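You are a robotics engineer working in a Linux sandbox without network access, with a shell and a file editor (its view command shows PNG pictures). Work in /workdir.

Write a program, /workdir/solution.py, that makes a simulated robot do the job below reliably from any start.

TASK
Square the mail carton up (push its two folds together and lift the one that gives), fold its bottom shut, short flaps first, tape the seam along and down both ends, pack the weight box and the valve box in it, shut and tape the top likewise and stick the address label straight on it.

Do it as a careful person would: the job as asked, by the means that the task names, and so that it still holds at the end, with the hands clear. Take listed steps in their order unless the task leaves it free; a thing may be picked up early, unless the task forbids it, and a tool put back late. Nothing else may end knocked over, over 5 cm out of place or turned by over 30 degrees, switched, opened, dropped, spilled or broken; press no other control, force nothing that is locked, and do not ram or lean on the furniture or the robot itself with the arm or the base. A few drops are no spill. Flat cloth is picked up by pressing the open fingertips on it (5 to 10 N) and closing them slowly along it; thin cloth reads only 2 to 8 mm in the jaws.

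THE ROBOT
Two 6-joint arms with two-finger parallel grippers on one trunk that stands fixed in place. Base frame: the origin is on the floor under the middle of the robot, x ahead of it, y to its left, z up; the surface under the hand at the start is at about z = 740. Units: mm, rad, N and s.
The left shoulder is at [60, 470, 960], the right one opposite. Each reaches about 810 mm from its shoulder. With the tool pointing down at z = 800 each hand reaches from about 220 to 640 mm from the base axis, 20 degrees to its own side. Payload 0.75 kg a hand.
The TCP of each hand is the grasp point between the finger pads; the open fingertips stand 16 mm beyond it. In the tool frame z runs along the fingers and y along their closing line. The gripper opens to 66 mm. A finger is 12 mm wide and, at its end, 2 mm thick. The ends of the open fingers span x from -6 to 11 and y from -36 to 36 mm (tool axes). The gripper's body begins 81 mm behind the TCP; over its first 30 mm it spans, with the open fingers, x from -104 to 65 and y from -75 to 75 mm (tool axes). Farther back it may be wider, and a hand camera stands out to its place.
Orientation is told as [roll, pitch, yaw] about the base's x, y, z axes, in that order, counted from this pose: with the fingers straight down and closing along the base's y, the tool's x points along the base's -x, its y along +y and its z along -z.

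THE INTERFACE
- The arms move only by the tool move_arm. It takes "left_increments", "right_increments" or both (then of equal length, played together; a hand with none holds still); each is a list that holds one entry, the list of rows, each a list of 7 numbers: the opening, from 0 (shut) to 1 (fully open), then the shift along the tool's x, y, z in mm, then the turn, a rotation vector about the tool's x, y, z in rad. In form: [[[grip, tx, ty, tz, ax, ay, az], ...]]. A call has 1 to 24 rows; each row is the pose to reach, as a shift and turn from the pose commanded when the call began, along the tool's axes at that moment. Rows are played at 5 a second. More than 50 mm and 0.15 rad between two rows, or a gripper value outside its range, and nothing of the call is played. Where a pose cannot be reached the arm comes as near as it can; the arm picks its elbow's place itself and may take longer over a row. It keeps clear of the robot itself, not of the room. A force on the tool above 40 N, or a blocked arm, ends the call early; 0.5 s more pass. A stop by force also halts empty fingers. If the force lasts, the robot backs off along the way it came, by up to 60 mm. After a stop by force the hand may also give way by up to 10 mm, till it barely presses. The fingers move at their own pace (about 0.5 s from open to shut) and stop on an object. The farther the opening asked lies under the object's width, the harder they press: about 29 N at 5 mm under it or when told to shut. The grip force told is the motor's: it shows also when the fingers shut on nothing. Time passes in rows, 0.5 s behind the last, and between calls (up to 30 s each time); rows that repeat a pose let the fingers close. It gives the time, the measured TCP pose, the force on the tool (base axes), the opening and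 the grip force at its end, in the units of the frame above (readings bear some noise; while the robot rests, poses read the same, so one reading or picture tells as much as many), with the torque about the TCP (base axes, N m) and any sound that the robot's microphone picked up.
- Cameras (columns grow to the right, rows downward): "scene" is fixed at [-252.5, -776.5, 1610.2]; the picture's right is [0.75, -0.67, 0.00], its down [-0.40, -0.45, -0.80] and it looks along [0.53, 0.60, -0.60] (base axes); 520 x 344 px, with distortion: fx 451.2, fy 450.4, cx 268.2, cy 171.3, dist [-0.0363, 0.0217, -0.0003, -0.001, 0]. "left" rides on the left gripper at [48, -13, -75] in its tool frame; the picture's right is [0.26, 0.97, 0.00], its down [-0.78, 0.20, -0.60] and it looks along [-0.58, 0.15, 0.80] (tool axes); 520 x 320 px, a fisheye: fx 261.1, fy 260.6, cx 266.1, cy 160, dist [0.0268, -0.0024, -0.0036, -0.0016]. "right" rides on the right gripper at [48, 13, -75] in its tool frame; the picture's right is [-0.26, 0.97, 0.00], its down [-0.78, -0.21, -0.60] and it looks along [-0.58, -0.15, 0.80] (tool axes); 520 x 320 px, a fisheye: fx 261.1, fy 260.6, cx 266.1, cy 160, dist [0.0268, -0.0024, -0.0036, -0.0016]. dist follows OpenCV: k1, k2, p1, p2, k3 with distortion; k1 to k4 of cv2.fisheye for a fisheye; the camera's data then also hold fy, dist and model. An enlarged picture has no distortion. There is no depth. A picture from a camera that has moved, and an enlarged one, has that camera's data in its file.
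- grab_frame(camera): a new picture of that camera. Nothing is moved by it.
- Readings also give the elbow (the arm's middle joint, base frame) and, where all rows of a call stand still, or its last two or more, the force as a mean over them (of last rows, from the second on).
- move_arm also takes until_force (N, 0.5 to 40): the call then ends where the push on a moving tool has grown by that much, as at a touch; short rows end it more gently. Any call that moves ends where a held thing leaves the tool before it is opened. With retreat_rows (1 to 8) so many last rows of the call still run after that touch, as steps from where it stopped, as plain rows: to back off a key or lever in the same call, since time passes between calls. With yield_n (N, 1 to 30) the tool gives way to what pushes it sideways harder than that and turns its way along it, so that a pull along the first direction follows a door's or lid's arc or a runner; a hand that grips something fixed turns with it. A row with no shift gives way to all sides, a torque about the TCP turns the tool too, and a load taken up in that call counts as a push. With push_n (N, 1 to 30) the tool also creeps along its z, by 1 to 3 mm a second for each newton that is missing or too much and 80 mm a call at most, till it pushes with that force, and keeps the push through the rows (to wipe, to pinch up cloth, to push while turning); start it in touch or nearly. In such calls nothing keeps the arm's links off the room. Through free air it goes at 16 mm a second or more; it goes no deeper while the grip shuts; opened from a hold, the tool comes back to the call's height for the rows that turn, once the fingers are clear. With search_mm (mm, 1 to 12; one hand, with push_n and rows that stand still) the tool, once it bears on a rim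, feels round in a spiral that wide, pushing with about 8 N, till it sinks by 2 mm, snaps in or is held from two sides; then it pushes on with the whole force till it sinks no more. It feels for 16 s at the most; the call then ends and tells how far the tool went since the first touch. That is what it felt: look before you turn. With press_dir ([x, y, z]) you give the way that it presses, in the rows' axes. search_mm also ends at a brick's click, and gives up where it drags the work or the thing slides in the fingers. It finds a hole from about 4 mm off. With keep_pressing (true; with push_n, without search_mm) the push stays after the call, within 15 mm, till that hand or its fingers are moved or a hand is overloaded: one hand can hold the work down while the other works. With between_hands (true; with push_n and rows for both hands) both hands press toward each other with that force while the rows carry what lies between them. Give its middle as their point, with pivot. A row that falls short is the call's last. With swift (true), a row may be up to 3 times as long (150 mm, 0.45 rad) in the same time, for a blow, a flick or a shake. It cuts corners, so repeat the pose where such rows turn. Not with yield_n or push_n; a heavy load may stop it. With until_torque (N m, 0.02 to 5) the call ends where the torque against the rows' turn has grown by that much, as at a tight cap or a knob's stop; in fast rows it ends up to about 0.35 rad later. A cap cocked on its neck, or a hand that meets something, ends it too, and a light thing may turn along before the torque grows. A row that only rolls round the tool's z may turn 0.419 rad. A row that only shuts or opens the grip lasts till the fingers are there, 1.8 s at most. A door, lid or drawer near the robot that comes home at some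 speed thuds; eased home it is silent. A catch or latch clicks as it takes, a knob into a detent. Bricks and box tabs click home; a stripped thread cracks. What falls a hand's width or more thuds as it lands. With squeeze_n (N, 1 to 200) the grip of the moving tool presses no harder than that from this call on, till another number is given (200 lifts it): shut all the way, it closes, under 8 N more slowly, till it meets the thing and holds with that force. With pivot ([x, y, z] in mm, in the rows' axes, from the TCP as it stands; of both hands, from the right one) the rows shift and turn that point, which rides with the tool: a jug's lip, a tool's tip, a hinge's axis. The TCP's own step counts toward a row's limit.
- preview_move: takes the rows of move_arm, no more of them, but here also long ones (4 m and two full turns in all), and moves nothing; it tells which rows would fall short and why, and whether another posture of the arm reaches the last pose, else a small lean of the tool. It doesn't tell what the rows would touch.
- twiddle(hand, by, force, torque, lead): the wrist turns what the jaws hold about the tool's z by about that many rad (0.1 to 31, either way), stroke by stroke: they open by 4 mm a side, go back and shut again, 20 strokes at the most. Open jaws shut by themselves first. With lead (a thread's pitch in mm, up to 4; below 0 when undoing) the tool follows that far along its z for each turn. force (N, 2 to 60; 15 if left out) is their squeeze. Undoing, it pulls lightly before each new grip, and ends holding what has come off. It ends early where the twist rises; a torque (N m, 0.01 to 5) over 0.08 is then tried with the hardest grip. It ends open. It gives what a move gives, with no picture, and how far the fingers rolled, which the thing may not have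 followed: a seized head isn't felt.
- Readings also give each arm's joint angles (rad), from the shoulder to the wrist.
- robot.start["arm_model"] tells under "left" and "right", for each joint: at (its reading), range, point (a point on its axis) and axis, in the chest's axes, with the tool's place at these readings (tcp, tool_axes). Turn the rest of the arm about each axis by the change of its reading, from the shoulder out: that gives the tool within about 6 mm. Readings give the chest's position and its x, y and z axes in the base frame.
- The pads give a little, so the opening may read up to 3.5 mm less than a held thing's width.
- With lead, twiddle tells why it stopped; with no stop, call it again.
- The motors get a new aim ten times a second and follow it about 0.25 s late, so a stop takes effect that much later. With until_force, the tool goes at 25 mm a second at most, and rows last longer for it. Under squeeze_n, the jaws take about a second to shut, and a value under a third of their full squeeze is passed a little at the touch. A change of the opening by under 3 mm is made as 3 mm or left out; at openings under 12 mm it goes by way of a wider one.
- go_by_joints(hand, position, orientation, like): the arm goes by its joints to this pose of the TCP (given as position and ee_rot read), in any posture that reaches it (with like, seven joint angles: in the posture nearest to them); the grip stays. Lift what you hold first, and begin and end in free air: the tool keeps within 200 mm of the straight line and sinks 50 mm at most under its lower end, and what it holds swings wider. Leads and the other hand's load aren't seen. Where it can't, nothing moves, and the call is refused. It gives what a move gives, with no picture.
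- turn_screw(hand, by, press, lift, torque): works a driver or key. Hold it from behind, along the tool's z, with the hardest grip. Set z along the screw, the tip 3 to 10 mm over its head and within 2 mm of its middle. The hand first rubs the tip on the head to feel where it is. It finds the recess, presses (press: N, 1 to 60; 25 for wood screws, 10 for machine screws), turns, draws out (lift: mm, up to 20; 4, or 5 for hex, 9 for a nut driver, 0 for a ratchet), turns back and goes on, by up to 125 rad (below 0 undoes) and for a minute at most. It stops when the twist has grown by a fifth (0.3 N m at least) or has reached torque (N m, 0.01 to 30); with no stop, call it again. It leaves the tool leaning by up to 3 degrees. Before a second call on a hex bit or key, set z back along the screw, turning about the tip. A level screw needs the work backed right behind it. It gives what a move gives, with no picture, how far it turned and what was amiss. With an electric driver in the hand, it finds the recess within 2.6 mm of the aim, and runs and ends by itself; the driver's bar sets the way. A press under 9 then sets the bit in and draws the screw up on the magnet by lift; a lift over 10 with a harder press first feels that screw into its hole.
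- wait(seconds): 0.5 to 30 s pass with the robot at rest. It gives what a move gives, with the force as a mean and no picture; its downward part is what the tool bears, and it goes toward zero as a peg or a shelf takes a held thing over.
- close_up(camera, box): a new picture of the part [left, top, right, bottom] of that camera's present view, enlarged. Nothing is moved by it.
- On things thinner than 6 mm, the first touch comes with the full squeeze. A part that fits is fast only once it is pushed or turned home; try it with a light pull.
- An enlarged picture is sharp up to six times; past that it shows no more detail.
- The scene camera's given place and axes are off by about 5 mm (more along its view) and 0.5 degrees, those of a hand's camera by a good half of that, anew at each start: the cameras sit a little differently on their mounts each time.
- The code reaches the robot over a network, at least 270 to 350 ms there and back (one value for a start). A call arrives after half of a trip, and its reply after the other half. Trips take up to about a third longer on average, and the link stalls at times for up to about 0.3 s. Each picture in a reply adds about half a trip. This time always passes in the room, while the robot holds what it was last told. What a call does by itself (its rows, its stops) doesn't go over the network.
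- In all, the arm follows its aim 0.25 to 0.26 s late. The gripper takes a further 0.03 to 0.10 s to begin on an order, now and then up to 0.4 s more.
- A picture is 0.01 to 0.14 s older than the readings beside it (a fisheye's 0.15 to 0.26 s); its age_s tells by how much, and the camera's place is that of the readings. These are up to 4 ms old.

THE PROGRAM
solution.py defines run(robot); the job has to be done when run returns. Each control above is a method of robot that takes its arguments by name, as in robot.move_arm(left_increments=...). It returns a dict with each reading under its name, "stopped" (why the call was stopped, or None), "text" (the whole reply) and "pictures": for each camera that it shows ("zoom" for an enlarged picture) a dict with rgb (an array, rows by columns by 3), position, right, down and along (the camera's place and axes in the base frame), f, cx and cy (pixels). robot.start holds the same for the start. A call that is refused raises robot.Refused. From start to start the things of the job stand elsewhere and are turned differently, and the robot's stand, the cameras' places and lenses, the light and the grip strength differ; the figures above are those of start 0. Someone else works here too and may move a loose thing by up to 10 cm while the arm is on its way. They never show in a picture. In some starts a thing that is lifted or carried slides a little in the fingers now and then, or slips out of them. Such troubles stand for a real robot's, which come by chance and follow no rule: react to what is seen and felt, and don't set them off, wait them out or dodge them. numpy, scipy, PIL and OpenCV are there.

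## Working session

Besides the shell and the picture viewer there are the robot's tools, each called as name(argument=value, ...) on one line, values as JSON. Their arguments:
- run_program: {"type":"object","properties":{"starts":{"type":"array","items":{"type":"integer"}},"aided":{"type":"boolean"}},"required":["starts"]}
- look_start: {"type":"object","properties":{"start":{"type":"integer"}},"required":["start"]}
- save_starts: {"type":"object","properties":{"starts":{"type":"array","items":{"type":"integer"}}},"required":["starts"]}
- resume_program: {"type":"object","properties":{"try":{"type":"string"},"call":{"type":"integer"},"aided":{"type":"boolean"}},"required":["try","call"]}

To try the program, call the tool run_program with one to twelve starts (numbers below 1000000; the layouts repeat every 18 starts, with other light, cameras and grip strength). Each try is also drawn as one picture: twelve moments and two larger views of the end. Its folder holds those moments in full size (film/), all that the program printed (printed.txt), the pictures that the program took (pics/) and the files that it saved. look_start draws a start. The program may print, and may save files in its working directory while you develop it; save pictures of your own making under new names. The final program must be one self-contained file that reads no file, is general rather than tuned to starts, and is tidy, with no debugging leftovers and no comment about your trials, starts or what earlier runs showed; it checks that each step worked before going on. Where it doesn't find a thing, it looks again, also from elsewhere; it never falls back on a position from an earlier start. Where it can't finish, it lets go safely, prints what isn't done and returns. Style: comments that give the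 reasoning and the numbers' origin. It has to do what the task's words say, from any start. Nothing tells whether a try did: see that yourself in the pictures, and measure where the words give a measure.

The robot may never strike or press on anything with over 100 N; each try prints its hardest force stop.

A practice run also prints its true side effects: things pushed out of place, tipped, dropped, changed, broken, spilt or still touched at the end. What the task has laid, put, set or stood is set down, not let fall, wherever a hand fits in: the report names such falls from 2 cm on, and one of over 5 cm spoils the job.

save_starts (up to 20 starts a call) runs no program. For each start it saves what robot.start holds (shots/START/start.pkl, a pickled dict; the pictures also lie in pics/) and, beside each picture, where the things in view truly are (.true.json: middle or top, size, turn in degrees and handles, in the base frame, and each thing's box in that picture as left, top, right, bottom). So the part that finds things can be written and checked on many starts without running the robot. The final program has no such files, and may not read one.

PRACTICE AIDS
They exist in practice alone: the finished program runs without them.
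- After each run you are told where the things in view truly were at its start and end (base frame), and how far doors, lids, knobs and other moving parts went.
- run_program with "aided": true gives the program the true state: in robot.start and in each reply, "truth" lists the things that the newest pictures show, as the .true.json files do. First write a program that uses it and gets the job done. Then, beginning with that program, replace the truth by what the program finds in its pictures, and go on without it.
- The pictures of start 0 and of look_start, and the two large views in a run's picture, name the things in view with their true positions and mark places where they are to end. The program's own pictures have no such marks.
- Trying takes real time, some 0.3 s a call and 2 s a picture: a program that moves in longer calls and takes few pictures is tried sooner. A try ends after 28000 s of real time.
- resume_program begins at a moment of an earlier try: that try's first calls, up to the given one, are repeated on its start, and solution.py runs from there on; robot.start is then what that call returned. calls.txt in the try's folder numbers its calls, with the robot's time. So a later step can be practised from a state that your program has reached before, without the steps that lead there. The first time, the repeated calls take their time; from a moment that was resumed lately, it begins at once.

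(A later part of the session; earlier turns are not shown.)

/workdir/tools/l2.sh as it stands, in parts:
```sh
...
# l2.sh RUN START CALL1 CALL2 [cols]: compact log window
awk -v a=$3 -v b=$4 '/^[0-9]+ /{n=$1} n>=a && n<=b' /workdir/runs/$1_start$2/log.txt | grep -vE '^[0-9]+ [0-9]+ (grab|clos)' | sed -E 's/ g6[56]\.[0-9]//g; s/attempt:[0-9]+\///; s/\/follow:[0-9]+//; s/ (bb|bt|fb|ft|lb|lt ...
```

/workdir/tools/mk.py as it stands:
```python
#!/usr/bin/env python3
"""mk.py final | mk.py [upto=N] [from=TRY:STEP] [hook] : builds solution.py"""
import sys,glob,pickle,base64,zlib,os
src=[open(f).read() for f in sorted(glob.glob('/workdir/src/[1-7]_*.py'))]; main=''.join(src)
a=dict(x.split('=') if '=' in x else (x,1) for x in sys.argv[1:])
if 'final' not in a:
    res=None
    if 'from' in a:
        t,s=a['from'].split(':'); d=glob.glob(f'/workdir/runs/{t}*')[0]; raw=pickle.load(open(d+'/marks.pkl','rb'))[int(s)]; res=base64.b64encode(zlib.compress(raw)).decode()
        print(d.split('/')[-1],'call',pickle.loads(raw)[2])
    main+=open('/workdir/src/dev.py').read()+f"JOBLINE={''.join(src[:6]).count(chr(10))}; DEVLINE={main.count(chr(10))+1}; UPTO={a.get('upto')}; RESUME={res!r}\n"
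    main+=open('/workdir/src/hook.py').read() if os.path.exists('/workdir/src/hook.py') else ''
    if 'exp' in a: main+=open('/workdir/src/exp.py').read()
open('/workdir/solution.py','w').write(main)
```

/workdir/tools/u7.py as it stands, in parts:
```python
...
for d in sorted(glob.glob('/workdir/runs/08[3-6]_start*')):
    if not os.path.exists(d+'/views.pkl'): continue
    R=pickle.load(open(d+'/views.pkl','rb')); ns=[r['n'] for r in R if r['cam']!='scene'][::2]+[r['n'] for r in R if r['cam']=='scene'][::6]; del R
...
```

```bash
cd /workdir; python3 tools/mk.py final; grep -nE "ROLL|@ held|TROUBLE|@ tape|@ cal" runs/096_start102/log.txt | sed -E 's/attempt:[0-9]+\///; s/\/follow:[0-9]+//; s/ (bb|bt|fb|ft|lb|lt|rb|rt)-?[01]\b//g' | cut -c1-260 | head -80
```

```text
45:@ cal err [-1.  -3.9 -0.1] err [-0.1 -5.  -0.6] err [-0.3 -4.4 -0.6] err [ 0.  -4.1  0. ] err [-2.5 -3.4 -0.4]
280:247 592 take_gun:424/lift_gun:393 r[418 -565 915] e[-3 2 -6] F[9 -5 -6] g21.8 ROLL[7 -369 -1] ax[-3 56] est[-159 -306 28]
281:248 597 seal:517/tape:489 r[501 -487 1136] e[-4 0 -3] F[-9 2 -9] g21.8 ROLL[30 -159 142] ax[40 12] est[-47 -280 248]
282:249 602 seal:517/tape:489 r[545 -447 1081] e[-4 0 -3] F[1 -1 0] g21.8 ROLL[12 -238 16] ax[0 -4] est[10 -271 192]
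283:250 604 seal:517/tape:490 r[548 -446 1079] e[-1 0 -4] F[-9 0 -8] g21.8 ROLL[17 -239 14] ax[0 -4] est[13 -272 191]
284:251 605 seal:517/tape:490 r[549 -446 1081] e[1 0 -2] F[1 -1 -9] g21.8 ROLL[18 -240 16] ax[1 -4] est[15 -273 193]
285:252 606 seal:517/tape:490 r[550 -447 1084] e[1 0 0] F[7 -1 -6] g21.8 ROLL[19 -244 19] ax[0 -4] est[15 -273 196]
286:253 607 seal:517/tape:490 r[548 -447 1083] e[-1 0 -1] F[9 0 -3] g21.8 ROLL[17 -238 19] ax[0 -5] est[13 -272 194]
290:@ held [ 49.1 -46.1 -15.9  -7.2] n 99 w0.00 sig [0.7 0.6 0.1 0.8] est c [ 35.6 -15.9  30.1] h [-22.    1.7 -36.4] true c [ 22.8 -14.7  42.8] h [-29.9   2.2 -34.1]
291:257 611 tape:492 r[574 -483 991] e[-2 0 4] F[-12 4 -5] g21.8 ROLL[31 -159 10] ax[6 -6] est[4 -158 11]
292:258 612 seal:517/tape:493 r[575 -482 987] e[0 0 -1] F[-3 1 -2] g21.8 ROLL[34 -156 10] ax[6 -5] est[6 -156 9]
293:259 616 tape:494 r[557 -453 1029] e[1 -1 -6] F[5 -7 -12] g23.0 ROLL[32 -137 29] ax[5 -6] est[5 -125 47]
294:260 622 tape:494 r[538 -420 1095] e[1 0 -2] F[12 -3 -1] g22.1 ROLL[36 -124 70] ax[5 -7] est[8 -116 79]
295:261 628 tape:494 r[494 -353 1106] e[-1 0 -3] F[9 -1 6] g22.7 ROLL[33 -68 67] ax[2 -7] est[6 -80 60] | K[404 -211 876] y32 t90 bb91 fb90 lb95 lw90 rb94
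296:262 629 tape:494 r[492 -350 1107] e[-1 0 -3] F[8 -1 6] g22.7 ROLL[34 -65 67] ax[3 -8] est[7 -77 60] | K[404 -211 876] y32 t90 bb91 fb90 lb95 lw90 rb94
297:263 634 tape:496 r[445 -278 1125] e[-2 -2 -1] F[6 1 7] g22.7 ROLL[35 -23 67] ax[1 -9] est[5 -37 63] | K[404 -211 876] y32 t90 bb91 fb90 lb96 lw90 rb95
299:265 645 tape:498 r[386 -182 1131] e[0 -3 4] F[-2 -6 4] g21.8 ROLL[37 18 66] ax[-2 -7] est[7 20 65]
300:266 650 tape:498 r[328 -86 1113] e[1 -2 3] F[-2 -10 2] g22.1 ROLL[38 68 65] ax[-4 -7] est[7 79 60]
301:267 655 tape:498 r[287 -21 1089] e[0 -1 0] F[0 -12 3] g22.4 ROLL[39 110 65] ax[-6 -6] est[6 124 53] | K[399 -214 876] y32 t90 bb91 bt-3 fb54 lb96 lw90 rb95
302:268 660 tape:498 r[254 26 1053] e[-4 0 -1] F[0 -16 -6] g21.8 ROLL[36 138 53] ax[-7 -4] est[3 142 50] | K[398 -215 876] y32 t90 bb90 bt-4 fb54 lb90 lw90 rb94
303:269 662 tape:498 r[254 27 1042] e[-4 1 -2] F[0 3 0] g21.8 ROLL[37 139 41] ax[-7 -4] est[3 143 38]
304:270 664 tape:498 r[263 15 1047] e[-2 -1 -6] F[-3 18 -5] g22.7 ROLL[41 139 34] ax[-6 -5] est[3 128 44] | K[400 -217 876] y32 t90 bb89 bt-4 fb54 lb90 lw92 rb94
305:271 666 seal:517/tape:502 r[264 14 1011] e[0 -3 -1] F[-4 6 0] g22.7 ROLL[42 139 -3] ax[-6 -5] est[4 127 8]
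306:272 672 tape:503 r[304 -51 1109] e[-3 1 -2] F[0 4 -7] g22.4 ROLL[41 173 43] ax[-2 -7] est[5 159 45] | K[399 -218 876] y32 t90 bb87 bt-5 fb54 lb90 lw92 rb94
307:273 675 tape:503 r[324 -82 1176] e[-3 2 -2] F[0 1 -10] g22.1 ROLL[40 168 108] ax[-1 -7] est[5 156 109]
308:274 680 tape:504 l[432 -105 969] e[1 0 -4] F[10 -10 -3] g0.0 r[446 -279 1195] e[-3 2 1] F[-8 -3 -12] g21.8 ROLL[44 -32 132] ax[3 -7] est[7 -38 133] | K[393 -222 876] y34 t90 bb54 bt-2 fb54 lb90 lw90 rb93
309:275 684 tape:504 l[426 -94 995] e[2 1 -3] F[10 -12 -1] g0.0 r[503 -370 1196] e[-3 0 2] F[-9 0 -12] g21.8 ROLL[40 -140 132] ax[3 -7] est[6 -146 133]
324:@ tape lies False
325:@ TROUBLE the tape did not take all along ['seal:523', 'check:-1603'] 
406:360 893 take_gun:424/lift_gun:393 r[406 -607 916] e[-3 1 -5] F[7 -5 -5] g21.8 ROLL[-25 -401 4] ax[-2 56] est[-199 -333 28]
407:361 899 seal:517/tape:489 r[509 -511 1131] e[-3 -3 -4] F[-9 3 -10] g21.8 ROLL[15 -178 135] ax[39 14] est[-61 -302 244]
408:362 904 seal:517/tape:489 r[559 -445 1080] e[-4 -3 -3] F[2 0 0] g21.8 ROLL[18 -239 13] ax[-1 -3] est[15 -273 192]
409:363 905 seal:517/tape:490 r[560 -442 1079] e[-2 0 -5] F[-11 0 -8] g21.8 ROLL[21 -239 12] ax[-1 -3] est[18 -271 190]
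410:364 906 seal:517/tape:490 r[564 -442 1084] e[1 0 0] F[-11 1 -9] g21.8 ROLL[25 -241 17] ax[-1 -3] est[21 -273 196]
414:@ held [ 49.8 -47.9 -16.3  -7.9] n 110 w0.00 sig [0.8 0.8 0.1 1. ] est c [ 37.  -16.3  31.5] h [-19.8   1.3 -35.7] true c [ 26.2 -15.4  43.2] h [-28.9   1.8 -33.3]
415:368 910 tape:492 r[591 -479 988] e[1 1 -1] F[-12 5 -5] g21.8 ROLL[34 -158 4] ax[4 -4] est[13 -159 5]
416:369 912 seal:517/tape:493 r[591 -480 988] e[1 0 0] F[4 0 -1] g21.8 ROLL[36 -156 9] ax[4 -4] est[14 -157 10]
417:370 916 tape:494 r[572 -450 1032] e[1 -2 -4] F[4 -8 -10] g23.0 ROLL[35 -137 30] ax[3 -5] est[11 -125 49]
418:371 922 tape:494 r[553 -416 1097] e[2 0 -1] F[13 -4 -2] g21.8 ROLL[36 -120 72] ax[3 -5] est[14 -115 80]
419:372 927 tape:494 r[510 -349 1110] e[0 0 -1] F[10 -1 6] g22.4 ROLL[34 -68 66] ax[2 -6] est[13 -80 62]
420:373 928 tape:494 r[508 -345 1111] e[0 0 -1] F[10 -1 7] g22.4 ROLL[33 -66 66] ax[1 -5] est[13 -78 62]
421:374 933 tape:496 r[461 -272 1129] e[-2 -1 1] F[5 0 7] g22.4 ROLL[32 -24 66] ax[0 -6] est[12 -36 65]
423:376 944 tape:498 r[403 -176 1134] e[0 -4 6] F[-2 -6 6] g21.8 ROLL[34 17 66] ax[-2 -6] est[14 20 66] | K[411 -211 876] y32 t90 bb90 fb54 lb91 lw88 rb93
424:377 950 tape:498 r[345 -81 1113] e[1 -4 2] F[-2 -10 3] g22.4 ROLL[31 63 64] ax[-3 -4] est[11 77 59]
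425:378 954 tape:498 r[304 -14 1091] e[-1 -2 0] F[-2 -13 1] g22.7 ROLL[31 106 65] ax[-4 -4] est[11 124 53]
426:379 960 tape:498 r[272 34 1054] e[-4 -1 0] F[-2 -17 -7] g21.8 ROLL[32 137 51] ax[-6 -4] est[8 143 49] | K[411 -211 876] y32 t90 bb90 fb54 lb90 lw88 rb93
427:380 961 tape:498 r[272 34 1043] e[-3 -1 -1] F[0 3 0] g21.8 ROLL[30 137 41] ax[-5 -3] est[9 142 38]
428:381 963 tape:498 r[282 22 1048] e[0 -3 -5] F[-2 22 -4] g22.4 ROLL[35 138 33] ax[-3 -4] est[8 127 44] | K[414 -217 876] y32 t90 bb89 fb54 lb90 lw92 rb93
429:382 966 seal:517/tape:502 r[283 21 1012] e[1 -4 -1] F[-3 7 -1] g22.4 ROLL[36 138 -4] ax[-3 -4] est[9 125 8]
430:383 971 tape:503 r[322 -44 1109] e[-2 0 -3] F[-1 4 -7] g22.1 ROLL[37 171 40] ax[-1 -6] est[10 158 44]
431:384 974 tape:503 r[342 -77 1176] e[-3 0 -3] F[0 1 -9] g22.1 ROLL[34 168 105] ax[0 -5] est[9 154 108]
432:385 976 tape:504 l[455 -114 934] e[0 0 0] F[-6 6 0] g0.0 r[360 -108 1185] e[0 0 0] F[-2 -4 -6] g22.1 ROLL[44 147 116] ax[2 -6] est[9 134 117] STOPPED stopped in row 4 (left hand): the held thing left the tool; the commanded pose is now the | K[410 -219 876
433:@ TROUBLE an arm was stopped on its way ['seal:517', 'tape:504', 'follow:32', 'move:-1316', 'play:-1361', 'go_on:-1347'] 
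520:463 1176 take_gun:424/lift_gun:393 r[416 -603 914] e[-1 3 -7] F[8 -5 -6] g21.8 ROLL[-3 -409 1] ax[-2 56] est[-175 -343 27]
521:464 1182 seal:517/tape:489 r[504 -500 1140] e[-1 -1 -7] F[0 0 -8] g21.8 ROLL[18 -174 134] ax[37 11] est[-47 -296 252]
522:465 1186 seal:517/tape:489 r[548 -444 1078] e[-1 0 -5] F[0 -1 0] g21.8 ROLL[19 -239 12] ax[0 -2] est[20 -272 190]
523:466 1188 seal:517/tape:490 r[549 -443 1080] e[0 2 -4] F[-2 0 -8] g21.8 ROLL[23 -241 13] ax[0 -3] est[21 -271 191]
524:467 1189 seal:517/tape:490 r[549 -444 1083] e[0 0 -1] F[-2 2 -9] g21.8 ROLL[23 -240 16] ax[-1 -4] est[20 -273 194]
528:@ held [ 52.3 -49.2 -16.1  -6.3] n 101 w0.00 sig [0.7 0.6 0.1 0.7] est c [ 35.1 -16.1  35.1] h [-18.8   1.5 -34.5] true c [ 25.8 -15.4  43. ] h [-28.5   2.2 -33.9]
529:471 1193 tape:492 r[575 -484 994] e[0 0 5] F[-12 6 -5] g21.8 ROLL[24 -160 9] ax[2 -2] est[13 -159 11]
530:472 1194 seal:517/tape:493 r[576 -484 991] e[1 0 1] F[1 0 0] g21.8 ROLL[26 -158 9] ax[3 -3] est[13 -157 10]
531:473 1198 tape:494 r[557 -454 1031] e[1 -1 -6] F[5 -7 -10] g23.0 ROLL[24 -135 31] ax[2 -3] est[10 -124 49] | K[404 -209 876] y31 t90 bb90 fb90 lb91 lw88 rb93
532:474 1204 tape:494 r[540 -423 1095] e[1 -1 -4] F[13 -4 -2] g21.8 ROLL[25 -125 67] ax[2 -3] est[13 -118 76]
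533:475 1210 tape:494 r[499 -356 1108] e[0 -1 -3] F[9 -2 9] g22.4 ROLL[23 -69 67] ax[1 -3] est[12 -83 60] | K[404 -209 876] y31 t90 bb90 fb90 lb92 lw88 rb93
534:476 1211 tape:494 r[495 -348 1110] e[-1 -1 -3] F[10 -1 8] g22.4 ROLL[24 -65 66] ax[1 -3] est[11 -78 60]
535:477 1216 tape:496 r[451 -276 1129] e[0 -4 0] F[7 1 11] g22.4 ROLL[18 -30 65] ax[1 -2] est[11 -41 63] | K[404 -209 876] y31 t90 bb90 fb90 lb92 lw88 rb94
537:479 1227 tape:498 r[397 -180 1132] e[5 -7 2] F[-2 -6 7] g21.8 ROLL[21 4 64] ax[-1 -2] est[14 10 64] | K[402 -211 876] y31 t90 bb90 bt-2 fb54 lb91 lw88 rb94
538:480 1232 tape:498 r[341 -81 1111] e[5 -5 -2] F[-2 -10 3] g22.4 ROLL[20 55 64] ax[-2 -1] est[12 70 57]
539:481 1237 tape:498 r[302 -13 1088] e[5 -4 -4] F[-1 -12 0] g22.7 ROLL[20 99 64] ax[-2 0] est[11 116 51]
540:482 1242 tape:498 r[271 36 1056] e[2 -2 0] F[-1 -18 -6] g21.8 ROLL[20 130 58] ax[-2 0] est[13 135 55] | K[402 -211 876] y31 t90 bb90 bt-2 fb54 lb90 lw88 rb94
541:483 1244 tape:498 r[267 39 1051] e[-2 1 6] F[-1 24 8] g21.8 ROLL[21 130 57] ax[-3 0] est[13 137 53] | K[402 -211 876] y31 t90 bb89 bt-2 fb54 lb90 lw88 rb94
542:484 1246 tape:498 r[273 26 1061] e[-1 -2 7] F[-6 24 4] g21.8 ROLL[23 132 57] ax[-1 -1] est[13 125 60] | K[403 -215 876] y31 t90 bb90 bt-3 fb54 lb90 lw91 rb94
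543:485 1249 seal:517/tape:502 r[267 33 1041] e[-7 6 27] F[-12 24 21] g22.1 FAR q[85 45 53 -64 97 33] now[87 43 52 -67 97 30] right joints allow a turn about the tool's z of: [2.443, -3.491] ROLL[24 132 56] ax[1 -1] est[21 132 44] | K[405 -219 876] y32 t90 bb9
544:486 1254 tape:503 r[318 -43 1106] e[2 0 -7] F[0 4 -7] g21.8 ROLL[16 160 44] ax[4 3] est[11 152 40] | K[404 -220 876] y32 t90 bb88 bt-6 fb54 lb90 lw92 rb94
545:487 1257 tape:503 r[337 -77 1174] e[1 -1 -6] F[0 1 -10] g21.8 ROLL[13 157 108] ax[4 4] est[10 148 104]
546:488 1259 tape:504 l[448 -113 932] e[0 0 0] F[-3 4 0] g0.0 r[351 -102 1179] e[0 0 0] F[2 3 2] g21.8 ROLL[20 142 114] ax[5 4] est[10 134 110] STOPPED stopped in row 4 (left hand): the held thing left the tool; the commanded pose is now the | K[402 -221 876] 
547:@ TROUBLE an arm was stopped on its way ['seal:517', 'tape:504', 'follow:32', 'move:-1316', 'play:-1361', 'go_on:-1347'] 
635:567 1451 take_gun:424/lift_gun:393 r[418 -612 912] e[-3 1 -9] F[7 -5 -6] g21.8 ROLL[-12 -422 -3] ax[-3 56] est[-184 -349 24]
636:568 1456 seal:517/tape:489 r[513 -499 1137] e[3 0 -11] F[0 0 -9] g21.8 ROLL[24 -175 133] ax[36 11] est[-44 -299 249]
637:569 1461 seal:517/tape:489 r[555 -440 1074] e[1 2 -10] F[1 -1 0] g21.8 ROLL[22 -237 7] ax[-1 -2] est[22 -271 185]
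```

```bash
cd /workdir; sed -n 366,668p solution.py; sed -n 795,813p solution.py; sed -n 1126,1148p solution.py
```

```text
                error = arm.q - arm.now
                off = np.abs(error) > 0.0012 * within
                # A joint that has to turn back first crosses its friction band, which lag() adds.
                gain = np.where(np.sign(error) * arm.sense > 0.5, 0.9, 0.4)
                arm.bias = np.where(off, np.clip(arm.bias - gain * error, -0.025, 0.025), arm.bias)
                arm.sense = np.where(off, np.sign(error), arm.sense)
                tracks[name] = [(arm.q, arm.grip, arm.push)]
            if not tracks:
                return
            self.play(tracks)


# ---------------------------------------------------------------------------- the vision

class Stand:
    """The scene camera's mount; `cal` holds its turn and shift."""
    SPREAD = np.r_[[0.009] * 3, [6] * 3]

    def __init__(self):
        self.cal = np.zeros(6)

    def place(self, view):
        return view.origin + self.cal[3:], turn(self.cal[:3]) @ view.axes


class View:
    """A picture, sorted into the colours of the things, and the camera that took it."""

    def __init__(self, picture, mount):
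        self.mount = mount
        self.origin = np.array(picture['position'])
        self.axes = np.column_stack([picture[k] for k in ('right', 'down', 'along')])
        if isinstance(mount, Arm):
            p, R = mount.told
            self.q, self.origin, self.axes = mount.now, R.T @ (self.origin - p), R.T @ self.axes
        self.focal = vec(picture['f'], picture.get('fy', picture['f']))
        self.middle = vec(picture['cx'], picture['cy'])
        self.fisheye = picture.get('model') == 'fisheye'
        k = np.r_[picture.get('dist', []), np.zeros(5)]
        self.dist = k[:4] if self.fisheye else k[:2]       # the other terms are under 0.3 px
        # Log colour ratios hardly change with the light. The cast is taken out by the teal table,
        # whose ratios are green/red 0.32 and blue/green -0.025.
        r, g, b = np.log(cv2.GaussianBlur(np.float32(picture['rgb']), (0, 0), 0.7) + 2).transpose(2, 0, 1)
        gr, bg = g - r, b - g
        teal = (gr > 0.19) & (np.abs(bg) < 0.17) & (g > 4.2)
        if teal.sum() > 1500:
            gr = gr - np.clip(np.median(gr[teal]) - 0.32, -0.04, 0.08)
            bg = bg - np.median(bg[teal]) - 0.025
        level = np.median(g[teal]) if teal.any() else 5.0
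        self.hue = np.dstack([gr, bg, 0.1 * g])
        lit = g > 3.3
        white = (np.abs(gr) < 0.13) & (np.abs(bg + 0.01) < 0.1) & (g > min(level + 0.08, 5.48))
        white |= np.min([r, g, b], 0) > 5.5       # where all three colours are clipped, there is no cast
        # Overexposed yellow has as much blue as card has, but no more red than green.
        yellow = (bg < -0.5) | (g > 5.3) & (bg < np.minimum(2.3 * gr - 0.27, -0.18))
        self.mask = {'table': lit & (gr > 0.19) & (np.abs(bg + 0.025) < 0.15),
                     'card': lit & (gr < 0.08) & (gr > -0.55) & (bg < -0.17) & ~yellow,
                     'yellow': lit & (gr < 0.15) & (gr > -0.35) & yellow,
                     'blue': lit & (gr > 0.2) & (bg > 0.24),
                     'red': lit & (gr < -0.5) & (bg > -0.3),
                     'white': filled(cv2.morphologyEx(np.uint8(white), cv2.MORPH_CLOSE, np.ones((3, 3))))}
        self.dark = (np.abs(gr) < 0.19) & (np.abs(bg) < 0.17) & (g < level - 0.3) | ~lit
        self.outlines = {}

    def place(self):
        return self.mount.place(self)

    def stretch(self, r):
        return 1 + sum(k * r ** (2 * i + 2) for i, k in enumerate(self.dist))

    def pixels(self, points):
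        """Where points of the base frame show, and whether they are inside the picture."""
        origin, axes = self.place()
        d = (points - origin) @ axes
        off = np.hypot(d[:, 0], d[:, 1]) + 1e-9
        angle = np.minimum(np.arctan2(off, d[:, 2]), 1.3)
        r = angle if self.fisheye else np.tan(np.minimum(angle, 0.9))
        uv = self.middle + self.focal * d[:, :2] * (r * self.stretch(r) / off)[:, None]
        size = vec(*self.hue.shape[1::-1])
        return uv, (angle < 1.15) & ((uv > 1) & (uv < size - 2)).all(1)

    def rays(self, uv):
        """Unit rays of pixels, in the camera's axes."""
        xy = (uv - self.middle) / self.focal
        r = seen = np.linalg.norm(xy, axis=1) + 1e-9
        for _ in range(6):
            r = seen / self.stretch(r)
        angle = r if self.fisheye else np.arctan(r)
        return np.column_stack([xy * (np.sin(angle) / seen)[:, None], np.cos(angle)])

    def sample(self, layer, points):
        """A layer of the picture, such as a mask, where the points show; 0 outside the picture."""
        uv, inside = self.pixels(points)
        u, v = np.where(inside[:, None], uv + 0.5, 0).astype(int).T
        return inside * layer[v, u]

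    def outline(self, colour):
        """Rays along a colour's border and their outward directions.

        Only borders against what lies behind the thing count, so an arm in front adds no edge.
        """
        if colour not in self.outlines:
            mask = self.mask[colour]
            behind = {'white': ~mask, 'red': ~mask & ~self.dark}.get(colour, self.mask['table'])
            v, u = np.nonzero(mask & (cv2.erode(np.uint8(mask), np.ones((3, 3))) == 0))
            soft = cv2.GaussianBlur(np.float32(mask), (0, 0), 1.5)
            normal = unit(np.column_stack([-g[v, u] for g in np.gradient(soft)[::-1]]) + 1e-9)[::3]
            uv = np.column_stack([u, v])[::3]
            steps = np.arange(-3, 4.6, 0.5)
            line = (uv[:, None] + steps[:, None] * normal[:, None]).transpose(2, 0, 1)[::-1]
            good = (map_coordinates(np.uint8(mask), line[:, :, :3], order=0).all(1)
                    & map_coordinates(np.uint8(behind), line[:, :, -2:], order=0).all(1))
            uv, normal = uv[good], normal[good]
            hue = np.dstack([map_coordinates(self.hue[..., c], line[:, good], order=1) for c in range(3)])
            hue = hue - hue[:, :1]
            share = np.einsum('nsc,nc->ns', hue, hue[:, -1]) / ((hue[:, -1] ** 2).sum(1)[:, None] + 1e-9)
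            # The edge lies where the colour is half way over, to a fraction of a pixel.
            uv = uv + normal * (steps[-1] + 0.25 - 0.5 * np.clip(2 * share - 0.5, 0, 1).sum(1))[:, None]
            along = self.rays(uv + normal[:, ::-1] * (-1, 1)) - self.rays(uv)
            self.outlines[colour] = self.rays(uv), unit(np.cross(along, self.rays(uv)))
        return self.outlines[colour]


def filled(mask):
    outer = cv2.findContours(mask, cv2.RETR_EXTERNAL, cv2.CHAIN_APPROX_SIMPLE)[0]
    return cv2.drawContours(np.zeros_like(mask), outer, -1, 1, -1) > 0


# A shape is a union of blocks: arrays of their middles, axes and half sizes.
Shape = namedtuple('Shape', 'middle axes half colour')
CORNERS = np.array([(x, y, z) for x in (-1, 1) for y in (-1, 1) for z in (-1, 1)], float)
EDGE_MIDDLES = np.array([np.roll((0, a, b), k) for k in range(3) for a in (-1, 1) for b in (-1, 1)], float)


def shape(blocks, p, R, colour=None):
    """Blocks given as (middle, axes, half sizes) in a thing's own frame, put at its pose."""
    middle, axes, half = (np.array(part, float) for part in zip(*blocks))
    return moved(Shape(middle, axes, half, colour), p, R)


def joined(*bodies):
    return Shape(*(np.concatenate([body[k] for body in bodies]) for k in range(3)), bodies[0].colour)


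def moved(body, p, R):
    return body._replace(middle=p + body.middle @ R.T, axes=R @ body.axes)


def corners(body):
    return body.middle[:, None] + np.einsum('nij,nkj->nki', body.axes, CORNERS * body.half[:, None])


def bounds(body):
    """The middle of a shape and half of its greatest extent."""
    points = corners(body).reshape(-1, 3)
    return (points.min(0) + points.max(0)) / 2, np.ptp(points, axis=0).max() / 2


def cloud(body):
    """Points on the faces of a shape's blocks, 20 mm apart at most."""
    points = []
    for middle, axes, half in zip(*body[:3]):
        grid = np.stack(np.meshgrid(*[np.linspace(-1, 1, 2 + int(h / 10)) for h in half]), -1).reshape(-1, 3)
        points.append(middle + (grid[np.abs(grid).max(1) == 1] * half) @ axes.T)
    return np.vstack(points)


def distance(points, body):
    """From the nearest of the points to the shape; negative inside it."""
    d = np.abs((points - body.middle[:, None]) @ body.axes) - body.half[:, None]
    return (np.linalg.norm(np.maximum(d, 0), axis=2) + np.minimum(d.max(2), 0)).min()


def edge_planes(body, eye, block, point, along):
    """Rays from the eye to points on the blocks' edges, and the planes through eye and edge."""
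    ray = body.middle[block] + np.einsum('nij,nj->ni', body.axes[block], point * body.half[block]) - eye
    return unit(ray), unit(np.cross(ray, np.einsum('nij,nj->ni', body.axes[block], along)))


def silhouette(body, eye):
    """Points every 6 mm on those edges that bound the shape as seen from the eye."""
    local = np.einsum('nji,nj->ni', body.axes, eye - body.middle)
    facing = (local[:, None] * EDGE_MIDDLES > body.half[:, None]).sum(2)
    block, edge = np.nonzero(facing == 1)
    along = 1 - np.abs(EDGE_MIDDLES[edge])
    count = 1 + ((along * body.half[block]).sum(1) / 3).astype(int)
    t = np.concatenate([(2 * np.arange(n) + 1) / n - 1 for n in count])
    block, edge, along = (np.repeat(a, count, 0) for a in (block, edge, along))
    point = EDGE_MIDDLES[edge] + t[:, None] * along
    ray, normal = edge_planes(body, eye, block, point, along)
    outward = np.sign(np.einsum('ni,ni->n', normal, eye - body.middle[block]))[:, None]
    # A ray 2.5 mm beside a true outline point misses every block.
    beside = ray + normal * outward * 2.5 / np.linalg.norm(local, axis=1).mean()
    slope = 1 / (np.einsum('bji,nj->nbi', body.axes, beside) + 1e-12)
    near, reach = -local * slope, body.half * np.abs(slope)
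    free = ((near - reach).max(2) > (near + reach).min(2)).all(1)
    return block[free], point[free], (along * outward)[free]


Fit = namedtuple('Fit', 'x sigma points wrong')
PIXEL = 260       # errors are counted in pixels of a hand camera


def fit(views, model, prior, spread, start=None, gates=(24, 16, 10, 6, 4, 3, 3)):
    """Fits model(x), a list of shapes, to the outlines of their colours in all views.

    Each outline point is paired with the nearest silhouette point that faces the same way, within
    a gate that narrows. Gives x, its standard errors, the number of points that agree and the
    share of the shapes through which the table shows, which is near 0 if the fit is right.
    """
    x = np.array(prior if start is None else start, float)
    for gate in gates:
        pairs = []
        for (n, body), view in product(enumerate(model(x)), views):
            rays, normals = view.outline(body.colour)
            eye, axes = view.place()
            edges = silhouette(body, eye)
            if len(rays) and len(edges[0]):
                ray, normal = (a @ axes for a in edge_planes(body, eye, *edges))
                scale = PIXEL if view.fisheye else 2 * PIXEL      # the scene camera is farther off
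                far, k = cKDTree(np.hstack([ray * scale, normal * gate])).query(
                    np.hstack([rays * scale, normals * gate]))
                near = (far < gate + 3) & (np.einsum('ni,ni->n', normal[k], normals) > 0.8)
                if near.any():
                    pairs.append((n, view, rays[near] * scale, [e[k[near]] for e in edges]))

        def errors(x):
            bodies, places = model(x), {view: view.place() for view in views}
            return np.concatenate([[]] + [
                np.einsum('ni,ni->n', edge_planes(bodies[n], places[view][0], *edges)[1] @ places[view][1], rays)
                for n, view, rays, edges in pairs])

        error = errors(x)
        slopes = np.column_stack([(errors(x + d) - error) * 1e3 for d in np.diag(spread) / 1e3])
        # The points of one outline share their errors, so an outline counts for 40 of them at most.
        trust = np.concatenate([[]] + [np.full(len(pair[2]), 40 / (40 + len(pair[2]))) for pair in pairs])
        change = np.zeros(len(x))
        for _ in range(4):
            weight = trust / (1 + ((error + slopes @ change) * 3 / gate) ** 2) * min(1, 6 / gate) ** 2
            normal_matrix = slopes.T @ (slopes * weight[:, None]) + np.eye(len(x))
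            change = -np.linalg.solve(normal_matrix, slopes.T @ (weight * error) + (x - prior) / spread)
        x = x + change * spread
    table = own = 0.1
    for body, view in product(model(x), views):
        inner = (body.middle[:, None] + 0.75 * (corners(body) - body.middle[:, None])).reshape(-1, 3)
        table += view.sample(view.mask['table'], inner).sum()
        own += view.sample(view.mask[body.colour], inner).sum()
    return Fit(x, np.sqrt(np.diag(np.linalg.inv(normal_matrix))) * spread,
               int((np.abs(error + slopes @ change) < 1.5).sum()), table / (table + own))


CELL = 4          # mm a cell in plans of the table, which cover all that the arms reach
PLAN = np.dstack(np.meshgrid(np.arange(120, 860, CELL), np.arange(-900, 800, CELL), indexing='ij'))


def votes(views, colour, z):
    """For each cell of the plan, in how many views its point at height z has the colour."""
    points = np.column_stack([PLAN.reshape(-1, 2), np.full(PLAN.size // 2, z)])
    return sum(np.float32(v.sample(v.mask[colour], points)) for v in views).reshape(PLAN.shape[:2])


def footprint(body, origin, size):
    """The cells that a shape covers, in a plan whose first cell lies at the origin."""
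    plan = np.zeros(size, np.uint8)
    for block in corners(body):
        cv2.fillConvexPoly(plan, cv2.convexHull(np.int32((block[:, 1::-1] - origin[::-1]) / CELL + 0.5)), 1)
    return filled(plan)


def search(views, model, yaws, zone):
    """Rough x, y and yaw of a thing: where, in the zone, its footprint best covers its colour."""
    body = model(vec(0, 0, 0))
    z = bounds(body)[0][2]
    own, table = votes(views, body.colour, z), votes(views, 'table', z)
    evidence = (own - table) / (own + table + 0.5)
    n = int(np.linalg.norm(corners(body)[..., :2], axis=2).max() / CELL) + 6
    best = []
    for yaw in yaws:
        inside = footprint(model(vec(0, 0, yaw)), vec(-n, -n) * CELL, (2 * n + 1,) * 2)
        ring = (cv2.dilate(np.uint8(inside), np.ones((9, 9))) > 0) & ~inside
        score = cv2.filter2D(evidence, -1, np.float32(inside / inside.sum() - 0.4 * ring / ring.sum()),
                             borderType=cv2.BORDER_CONSTANT)
        score[~zone] = -9
        best.append((score.max(), *PLAN.reshape(-1, 2)[score.argmax()], yaw))
    return vec(*max(best)[1:])


def find(views, model, guesses, spread, wider=0):
    """The fit that most points agree with, from each guess and from a search round the first."""
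    x = guesses[0]
    turns = np.arange(-7, 8) if len(x) > 3 else np.arange(-14, 15)      # a small thing may have spun
    moved_to = search(views, lambda p: model(np.r_[p, x[3:]]), x[2] + 0.11 * turns, around(x, 160 + wider))
    fits = [fit(views, lambda x: [model(x)], guess, spread) for guess in [*guesses, np.r_[moved_to, x[3:]]]]
    return max(fits, key=merit)


def merit(found):
    return found.points * (1 - found.wrong) ** 4


def sure(found):
    return found.points > 40 and found.wrong < 0.12 and found.sigma[:2].max() < 2.5 and found.sigma[2] < 0.025

# The tape gun's frame: x towards its nose, z along the roller's axis, up as it lies.
GUN_Z = TABLE + 29
ROLLER = vec(141, -50.5, 0)           # the roller's middle
ROLLER_R = 12
HANDLE = ((-88, -17, 0), EYE, (62.5, 10, 13.5))
HUB = [((36, 10.5, 25), rz(a), (36, 7.2, 0.5)) for a in np.arange(8) * np.pi / 8]      # a disc
GUN_RED = shape([HANDLE] + HUB, ZERO, EYE, 'red')
GUN_BULK = shape([HANDLE, ((120, -38, 0), EYE, (33, 25, 29))]
                 + [((37, 10, 0), rz(a), (53, 22, 29)) for a in np.arange(4) * np.pi / 4], ZERO, EYE)


def gun(x, part=GUN_RED, side=1):
    """On its wrong side, -1, it is its own mirror image."""
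    return moved(part, vec(x[0], x[1], GUN_Z), rz(x[2]) * (1, side, 1))


PLATFORM = shape([((0, 0, 805), EYE, (181, 700, 34))], ZERO, EYE)      # the robot's own, with its margin


# The gun is too heavy to hold level by friction. It is picked with the hand upright and then let
# pivot in the jaws until its handle rests against the housing; GUN_HELD is how it then sits:
# the tilt between hand and gun, and the TCP's x, y and z in the gun's frame.
GUN_PICK = vec(0, -42, -17.6, 2)
GUN_HELD = vec(0.92, -51, -17.9, -3.7)
ROLL = 7          # N on the roller; tape takes from about 4 N on


def gun_in_hand(held):
    """The gun's origin and axes in the tool frame."""
    R = (ry(-held[0]) @ rx(np.pi)).T
    return -R @ held[1:4], R


def gun_lifting(x, skew=0):
    """The hand may be a little askew; the jaws then turn the gun along."""
    def at(up, grip, tilt=0):
        R = rz(skew) @ ry(-tilt) @ rx(np.pi)
        return {'right': [Place(x, GUN_Z + up).aim(GUN_PICK[1:], R, grip, tip=ZERO)]}

    return {'above': at(110, 0.9), 'near': at(35, 0.9), 'grip': at(0, 0.9),
            'lift': chained(at(25, 0), at(60, 0, 0.25), at(100, 0, 0.5), at(150, 0, 0.75))}
```

```bash
cd /workdir; ls runs/*/views.pkl | sed 's/runs\///; s/\/views.pkl//; s/_start/:/' | tr '\n' ' ' | tail -c 1800; echo; grep -H "@ held" runs/09*/log.txt | sed -E 's/runs\///; s/\/log.txt:@ held//; s/ +/ /g' | cut -c1-200 | tail -30; nproc; df -h /workdir | tail -1
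```

```text
066:0 066:1 066:2 066:3 066:4 066:5 066:6 066:7 066:8 067:10 067:11 067:12 067:13 067:14 067:15 067:16 067:17 067:9 069:0 069:10 069:13 069:3 069:4 070:0 070:10 070:3 071:0 071:10 071:3 072:10 072:3 072:5 073:10 073:3 073:5 074:8 075:1 075:2 075:4 075:6 075:7 075:9 076:9 078:10 079:10 080:18 080:31 080:34 081:18 081:19 081:24 081:25 081:26 081:30 081:31 081:35 082:24 082:25 082:26 082:31 082:33 082:34 083:36 083:37 083:38 083:39 083:40 083:42 083:45 083:49 083:52 084:30 084:35 084:40 084:41 084:43 084:44 084:45 084:49 085:40 085:41 085:44 085:46 085:47 085:48 085:50 085:51 085:53 085:54 086:40 086:44 086:47 086:50 086:53 086:54 086:55 086:56 086:57 087:40 087:44 087:57 087:58 087:59 087:60 087:63 087:67 088:40 088:61 088:64 088:65 088:66 088:68 088:69 088:70 088:71 088:72 088:73 088:85 089:103 089:74 089:75 089:76 089:77 089:78 089:79 089:80 089:81 089:82 089:85 089:88 090:103 090:68 090:72 090:74 090:76 090:78 090:81 090:85 091:68 091:72 091:76 091:79 092:72 092:76 092:79 094:83 094:84 094:86 094:87 094:89 094:95 096:102 
090_start72 [ 52.7 -50.1 -15.8 -5.4] n 148 w0.01 sig [0.4 0.4 0.1 0.3] est c [ 34.7 -15.8 36.6] h [-18.7 1.8 -33.4] true c [ 29.6 -12.7 38.8] h [-26.8 5.2 -35.2]
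090_start74 [ 52. -52.9 -17.4 -3.5] n 139 w0.00 sig [0.3 0.4 0.1 0.4] est c [ 35.4 -17.4 39.5] h [-18.8 0.2 -29.8] true c [ 36.7 -12.6 37.2] h [-21.4 4.4 -36.7]
090_start74 [ 51.4 -53.4 -17.4 -3.5] n 142 w0.00 sig [0.2 0.4 0.1 0.3] est c [ 36.1 -17.4 39.6] h [-18.8 0.2 -29.2] true c [ 37.8 -11.8 37. ] h [-20.6 4.8 -36.8]
090_start76 [ 53.3 -50.8 -17.5 -3.2] n 99 w0.00 sig [0.4 0.5 0.2 0.4] est c [ 32.9 -17.5 38.9] h [-19.6 0.1 -31.7] true c [ 33.9 -15.2 37.8] h [-22.9 2.6 -37.3]
090_start76 [ 52.9 -49.8 -17.6 -3.4] n 139 w0.00 sig [0.4 0.4 0.2 0.3] est c [ 32.7 -17.6 37.7] h [-20.3 0. -32.5] true c [ 32.9 -15.7 36.1] h [-23.7 2. -39. ]
090_start78 [ 51.1 -53.8 -17.1 -3.2] n 253 w0.00 sig [0.4 0.5 0.1 0.4] est c [ 36.3 -17.1 39.8] h [-19. 0.5 -28.6] true c [ 29.9 -13.5 41.2] h [-27.5 3. -31.9]
090_start78 [ 52.3 -52.9 -17.3 -3.4] n 239 w0.00 sig [0.3 0.5 0.1 0.3] est c [ 35.1 -17.3 39.7] h [-18.7 0.3 -29.9] true c [ 29. -12.4 41.5] h [-27.1 3.9 -32.7]
090_start78 [ 51.7 -62.4 -17.3 0.3] n 252 w0.00 sig [0.5 0.6 0.1 0.4] est c [ 38.5 -17.3 49.2] h [-16.1 0.3 -19.9] true c [ 32.2 -12.6 51.6] h [-23.2 3.6 -24.4]
090_start81 [ 55.2 -48. -15.9 -3. ] n 136 w0.00 sig [0.3 0.4 0.2 0.3] est c [ 29.9 -15.9 37.7] h [-20.4 1.7 -34.5] true c [ 34.7 -14.7 31.3] h [-18.8 2.7 -45.2]
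090_start81 [ 55.6 -53.4 -16.9 -0.8] n 127 w0.00 sig [0.4 0.7 0.2 0.4] est c [ 30.8 -16.9 43.6] h [-18.9 0.7 -29. ] true c [ 36.4 -16.1 33.1] h [-17.4 1.5 -44.1]
094_start83 [ 54.3 -51.5 -17.7 -1. ] n 184 w0.00 sig [0.3 0.5 0.1 0.3] est c [ 30.8 -17.7 41.3] h [-20.5 -0.1 -30.2] true c [ 26.1 -16.5 42.1] h [-29.3 0.7 -34. ]
094_start83 [ 54.3 -51.9 -17.1 -1.9] n 244 w0.00 sig [0.3 0.4 0.1 0.3] est c [ 31.8 -17.1 41. ] h [-19.5 0.5 -30.5] true c [ 27.3 -16.3 41.6] h [-27.9 1.2 -33.2]
094_start84 [ 53.8 -50.6 -16.5 -1.5] n 199 w0.00 sig [0.2 0.4 0.1 0.3] est c [ 31.1 -16.5 40. ] h [-20.9 1.1 -31.1] true c [ 29.9 -15.7 41. ] h [-24.5 1.6 -34.8]
094_start84 [ 53.1 -51.5 -16.6 -0.9] n 195 w0.00 sig [0.2 0.4 0.1 0.3] est c [ 31.6 -16.6 40.6] h [-21.2 1. -29.7] true c [ 31.2 -15.3 40.6] h [-23.4 2.2 -34.9]
094_start86 [ 53.1 -53.5 -17.3 -6.1] n 195 w0.00 sig [0.3 0.5 0.1 0.4] est c [ 37. -17.3 39.2] h [-15.9 0.3 -31.2] true c [ 36.3 -14.4 32.5] h [-22.1 3.4 -41.3]
094_start86 [ 52.1 -52.3 -17.7 -4.9] n 225 w0.00 sig [0.3 0.5 0.1 0.4] est c [ 36. -17.7 38.2] h [-18.1 -0.1 -31.2] true c [ 35.7 -14.8 34.7] h [-21.5 3. -38.7]
094_start87 [ 55.4 -53.8 -15.7 -4.6] n 163 w0.01 sig [0.4 0.5 0.1 0.4] est c [ 34.4 -15.7 41.7] h [-15.7 1.9 -30.8] true c [ 34.1 -16.5 37. ] h [-22.7 0.9 -36.7]
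094_start87 [ 53.7 -54.7 -16.1 -4.9] n 143 w0.01 sig [0.5 0.5 0.2 0.4] est c [ 36.3 -16.1 41.2] h [-15.8 1.5 -29.7] true c [ 35.4 -16.8 37.3] h [-22.3 0.4 -37. ]
094_start87 [ 54.2 -49.5 -16.6 -2.8] n 114 w0.00 sig [0.3 0.5 0.2 0.4] est c [ 31.2 -16.6 38.5] h [-20.2 1. -32.9] true c [ 29.9 -16.6 35.8] h [-26. 0.6 -38.6]
094_start89 [ 51.7 -52.5 -17.1 -4. ] n 224 w0.00 sig [0.4 0.4 0.1 0.4] est c [ 35.7 -17.1 38.7] h [-18.8 0.5 -30.4] true c [ 37.2 -17.7 36.2] h [-20.7 -0.2 -38.1]
094_start89 [ 50.3 -49.6 -17.5 -7.4] n 204 w0.00 sig [0.4 0.4 0.1 0.4] est c [ 37.4 -17.5 33.5] h [-18.9 0.1 -34.2] true c [ 38.5 -17.4 30.7] h [-20.7 0.1 -40.9]
094_start95 [ 54.3 -49.8 -16.3 2.2] n 210 w0.00 sig [0.4 0.4 0.2 0.4] est c [ 27.3 -16.3 41.7] h [-24. 1.3 -29.7] true c [ 28.1 -21.3 40.1] h [-25.3 -3.5 -36.4]
094_start95 [ 52.1 -52.4 -16.6 -3.3] n 203 w0.00 sig [0.4 0.4 0.1 0.4] est c [ 34.7 -16.6 39.3] h [-19.3 1. -30.1] true c [ 35.2 -21.2 38.1] h [-22.2 -3.7 -36.4]
094_start95 [ 50. -53.3 -16.6 -2.9] n 188 w0.00 sig [0.3 0.4 0.1 0.4] est c [ 36.4 -16.6 39. ] h [-20.1 1. -28.4] true c [ 36.1 -21.5 36.8] h [-21.3 -3.7 -36.4]
094_start95 [ 53. -56.9 -16.5 -0.3] n 215 w0.00 sig [0.3 0.4 0.1 0.4] est c [ 34.5 -16.5 45.3] h [-18.4 1.1 -25. ] true c [ 35.6 -21.4 43.5] h [-20.3 -3.6 -32. ]
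096_start102 [ 49.1 -46.1 -15.9 -7.2] n 99 w0.00 sig [0.7 0.6 0.1 0.8] est c [ 35.6 -15.9 30.1] h [-22. 1.7 -36.4] true c [ 22.8 -14.7 42.8] h [-29.9 2.2 -34.1]
096_start102 [ 49.8 -47.9 -16.3 -7.9] n 110 w0.00 sig [0.8 0.8 0.1 1. ] est c [ 37. -16.3 31.5] h [-19.8 1.3 -35.7] true c [ 26.2 -15.4 43.2] h [-28.9 1.8 -33.3]
096_start102 [ 52.3 -49.2 -16.1 -6.3] n 101 w0.00 sig [0.7 0.6 0.1 0.7] est c [ 35.1 -16.1 35.1] h [-18.8 1.5 -34.5] true c [ 25.8 -15.4 43. ] h [-28.5 2.2 -33.9]
096_start102 [ 51. -49.1 -16.4 -7.9] n 111 w0.00 sig [0.8 0.6 0.1 0.8] est c [ 37. -16.4 33.1] h [-18.4 1.2 -35.2] true c [ 27. -14.9 43.6] h [-28.5 2.2 -32.6]
096_start102 [ 50.8 -48.2 -16.4 -7.1] n 73 w0.00 sig [0.7 0.7 0.1 0.9] est c [ 36. -16.4 32.9] h [-19.7 1.2 -35.3] true c [ 25.3 -14.6 42.8] h [-28.9 2.5 -34.2]
2
/dev/vda        252G   14G   68G  17% /
```

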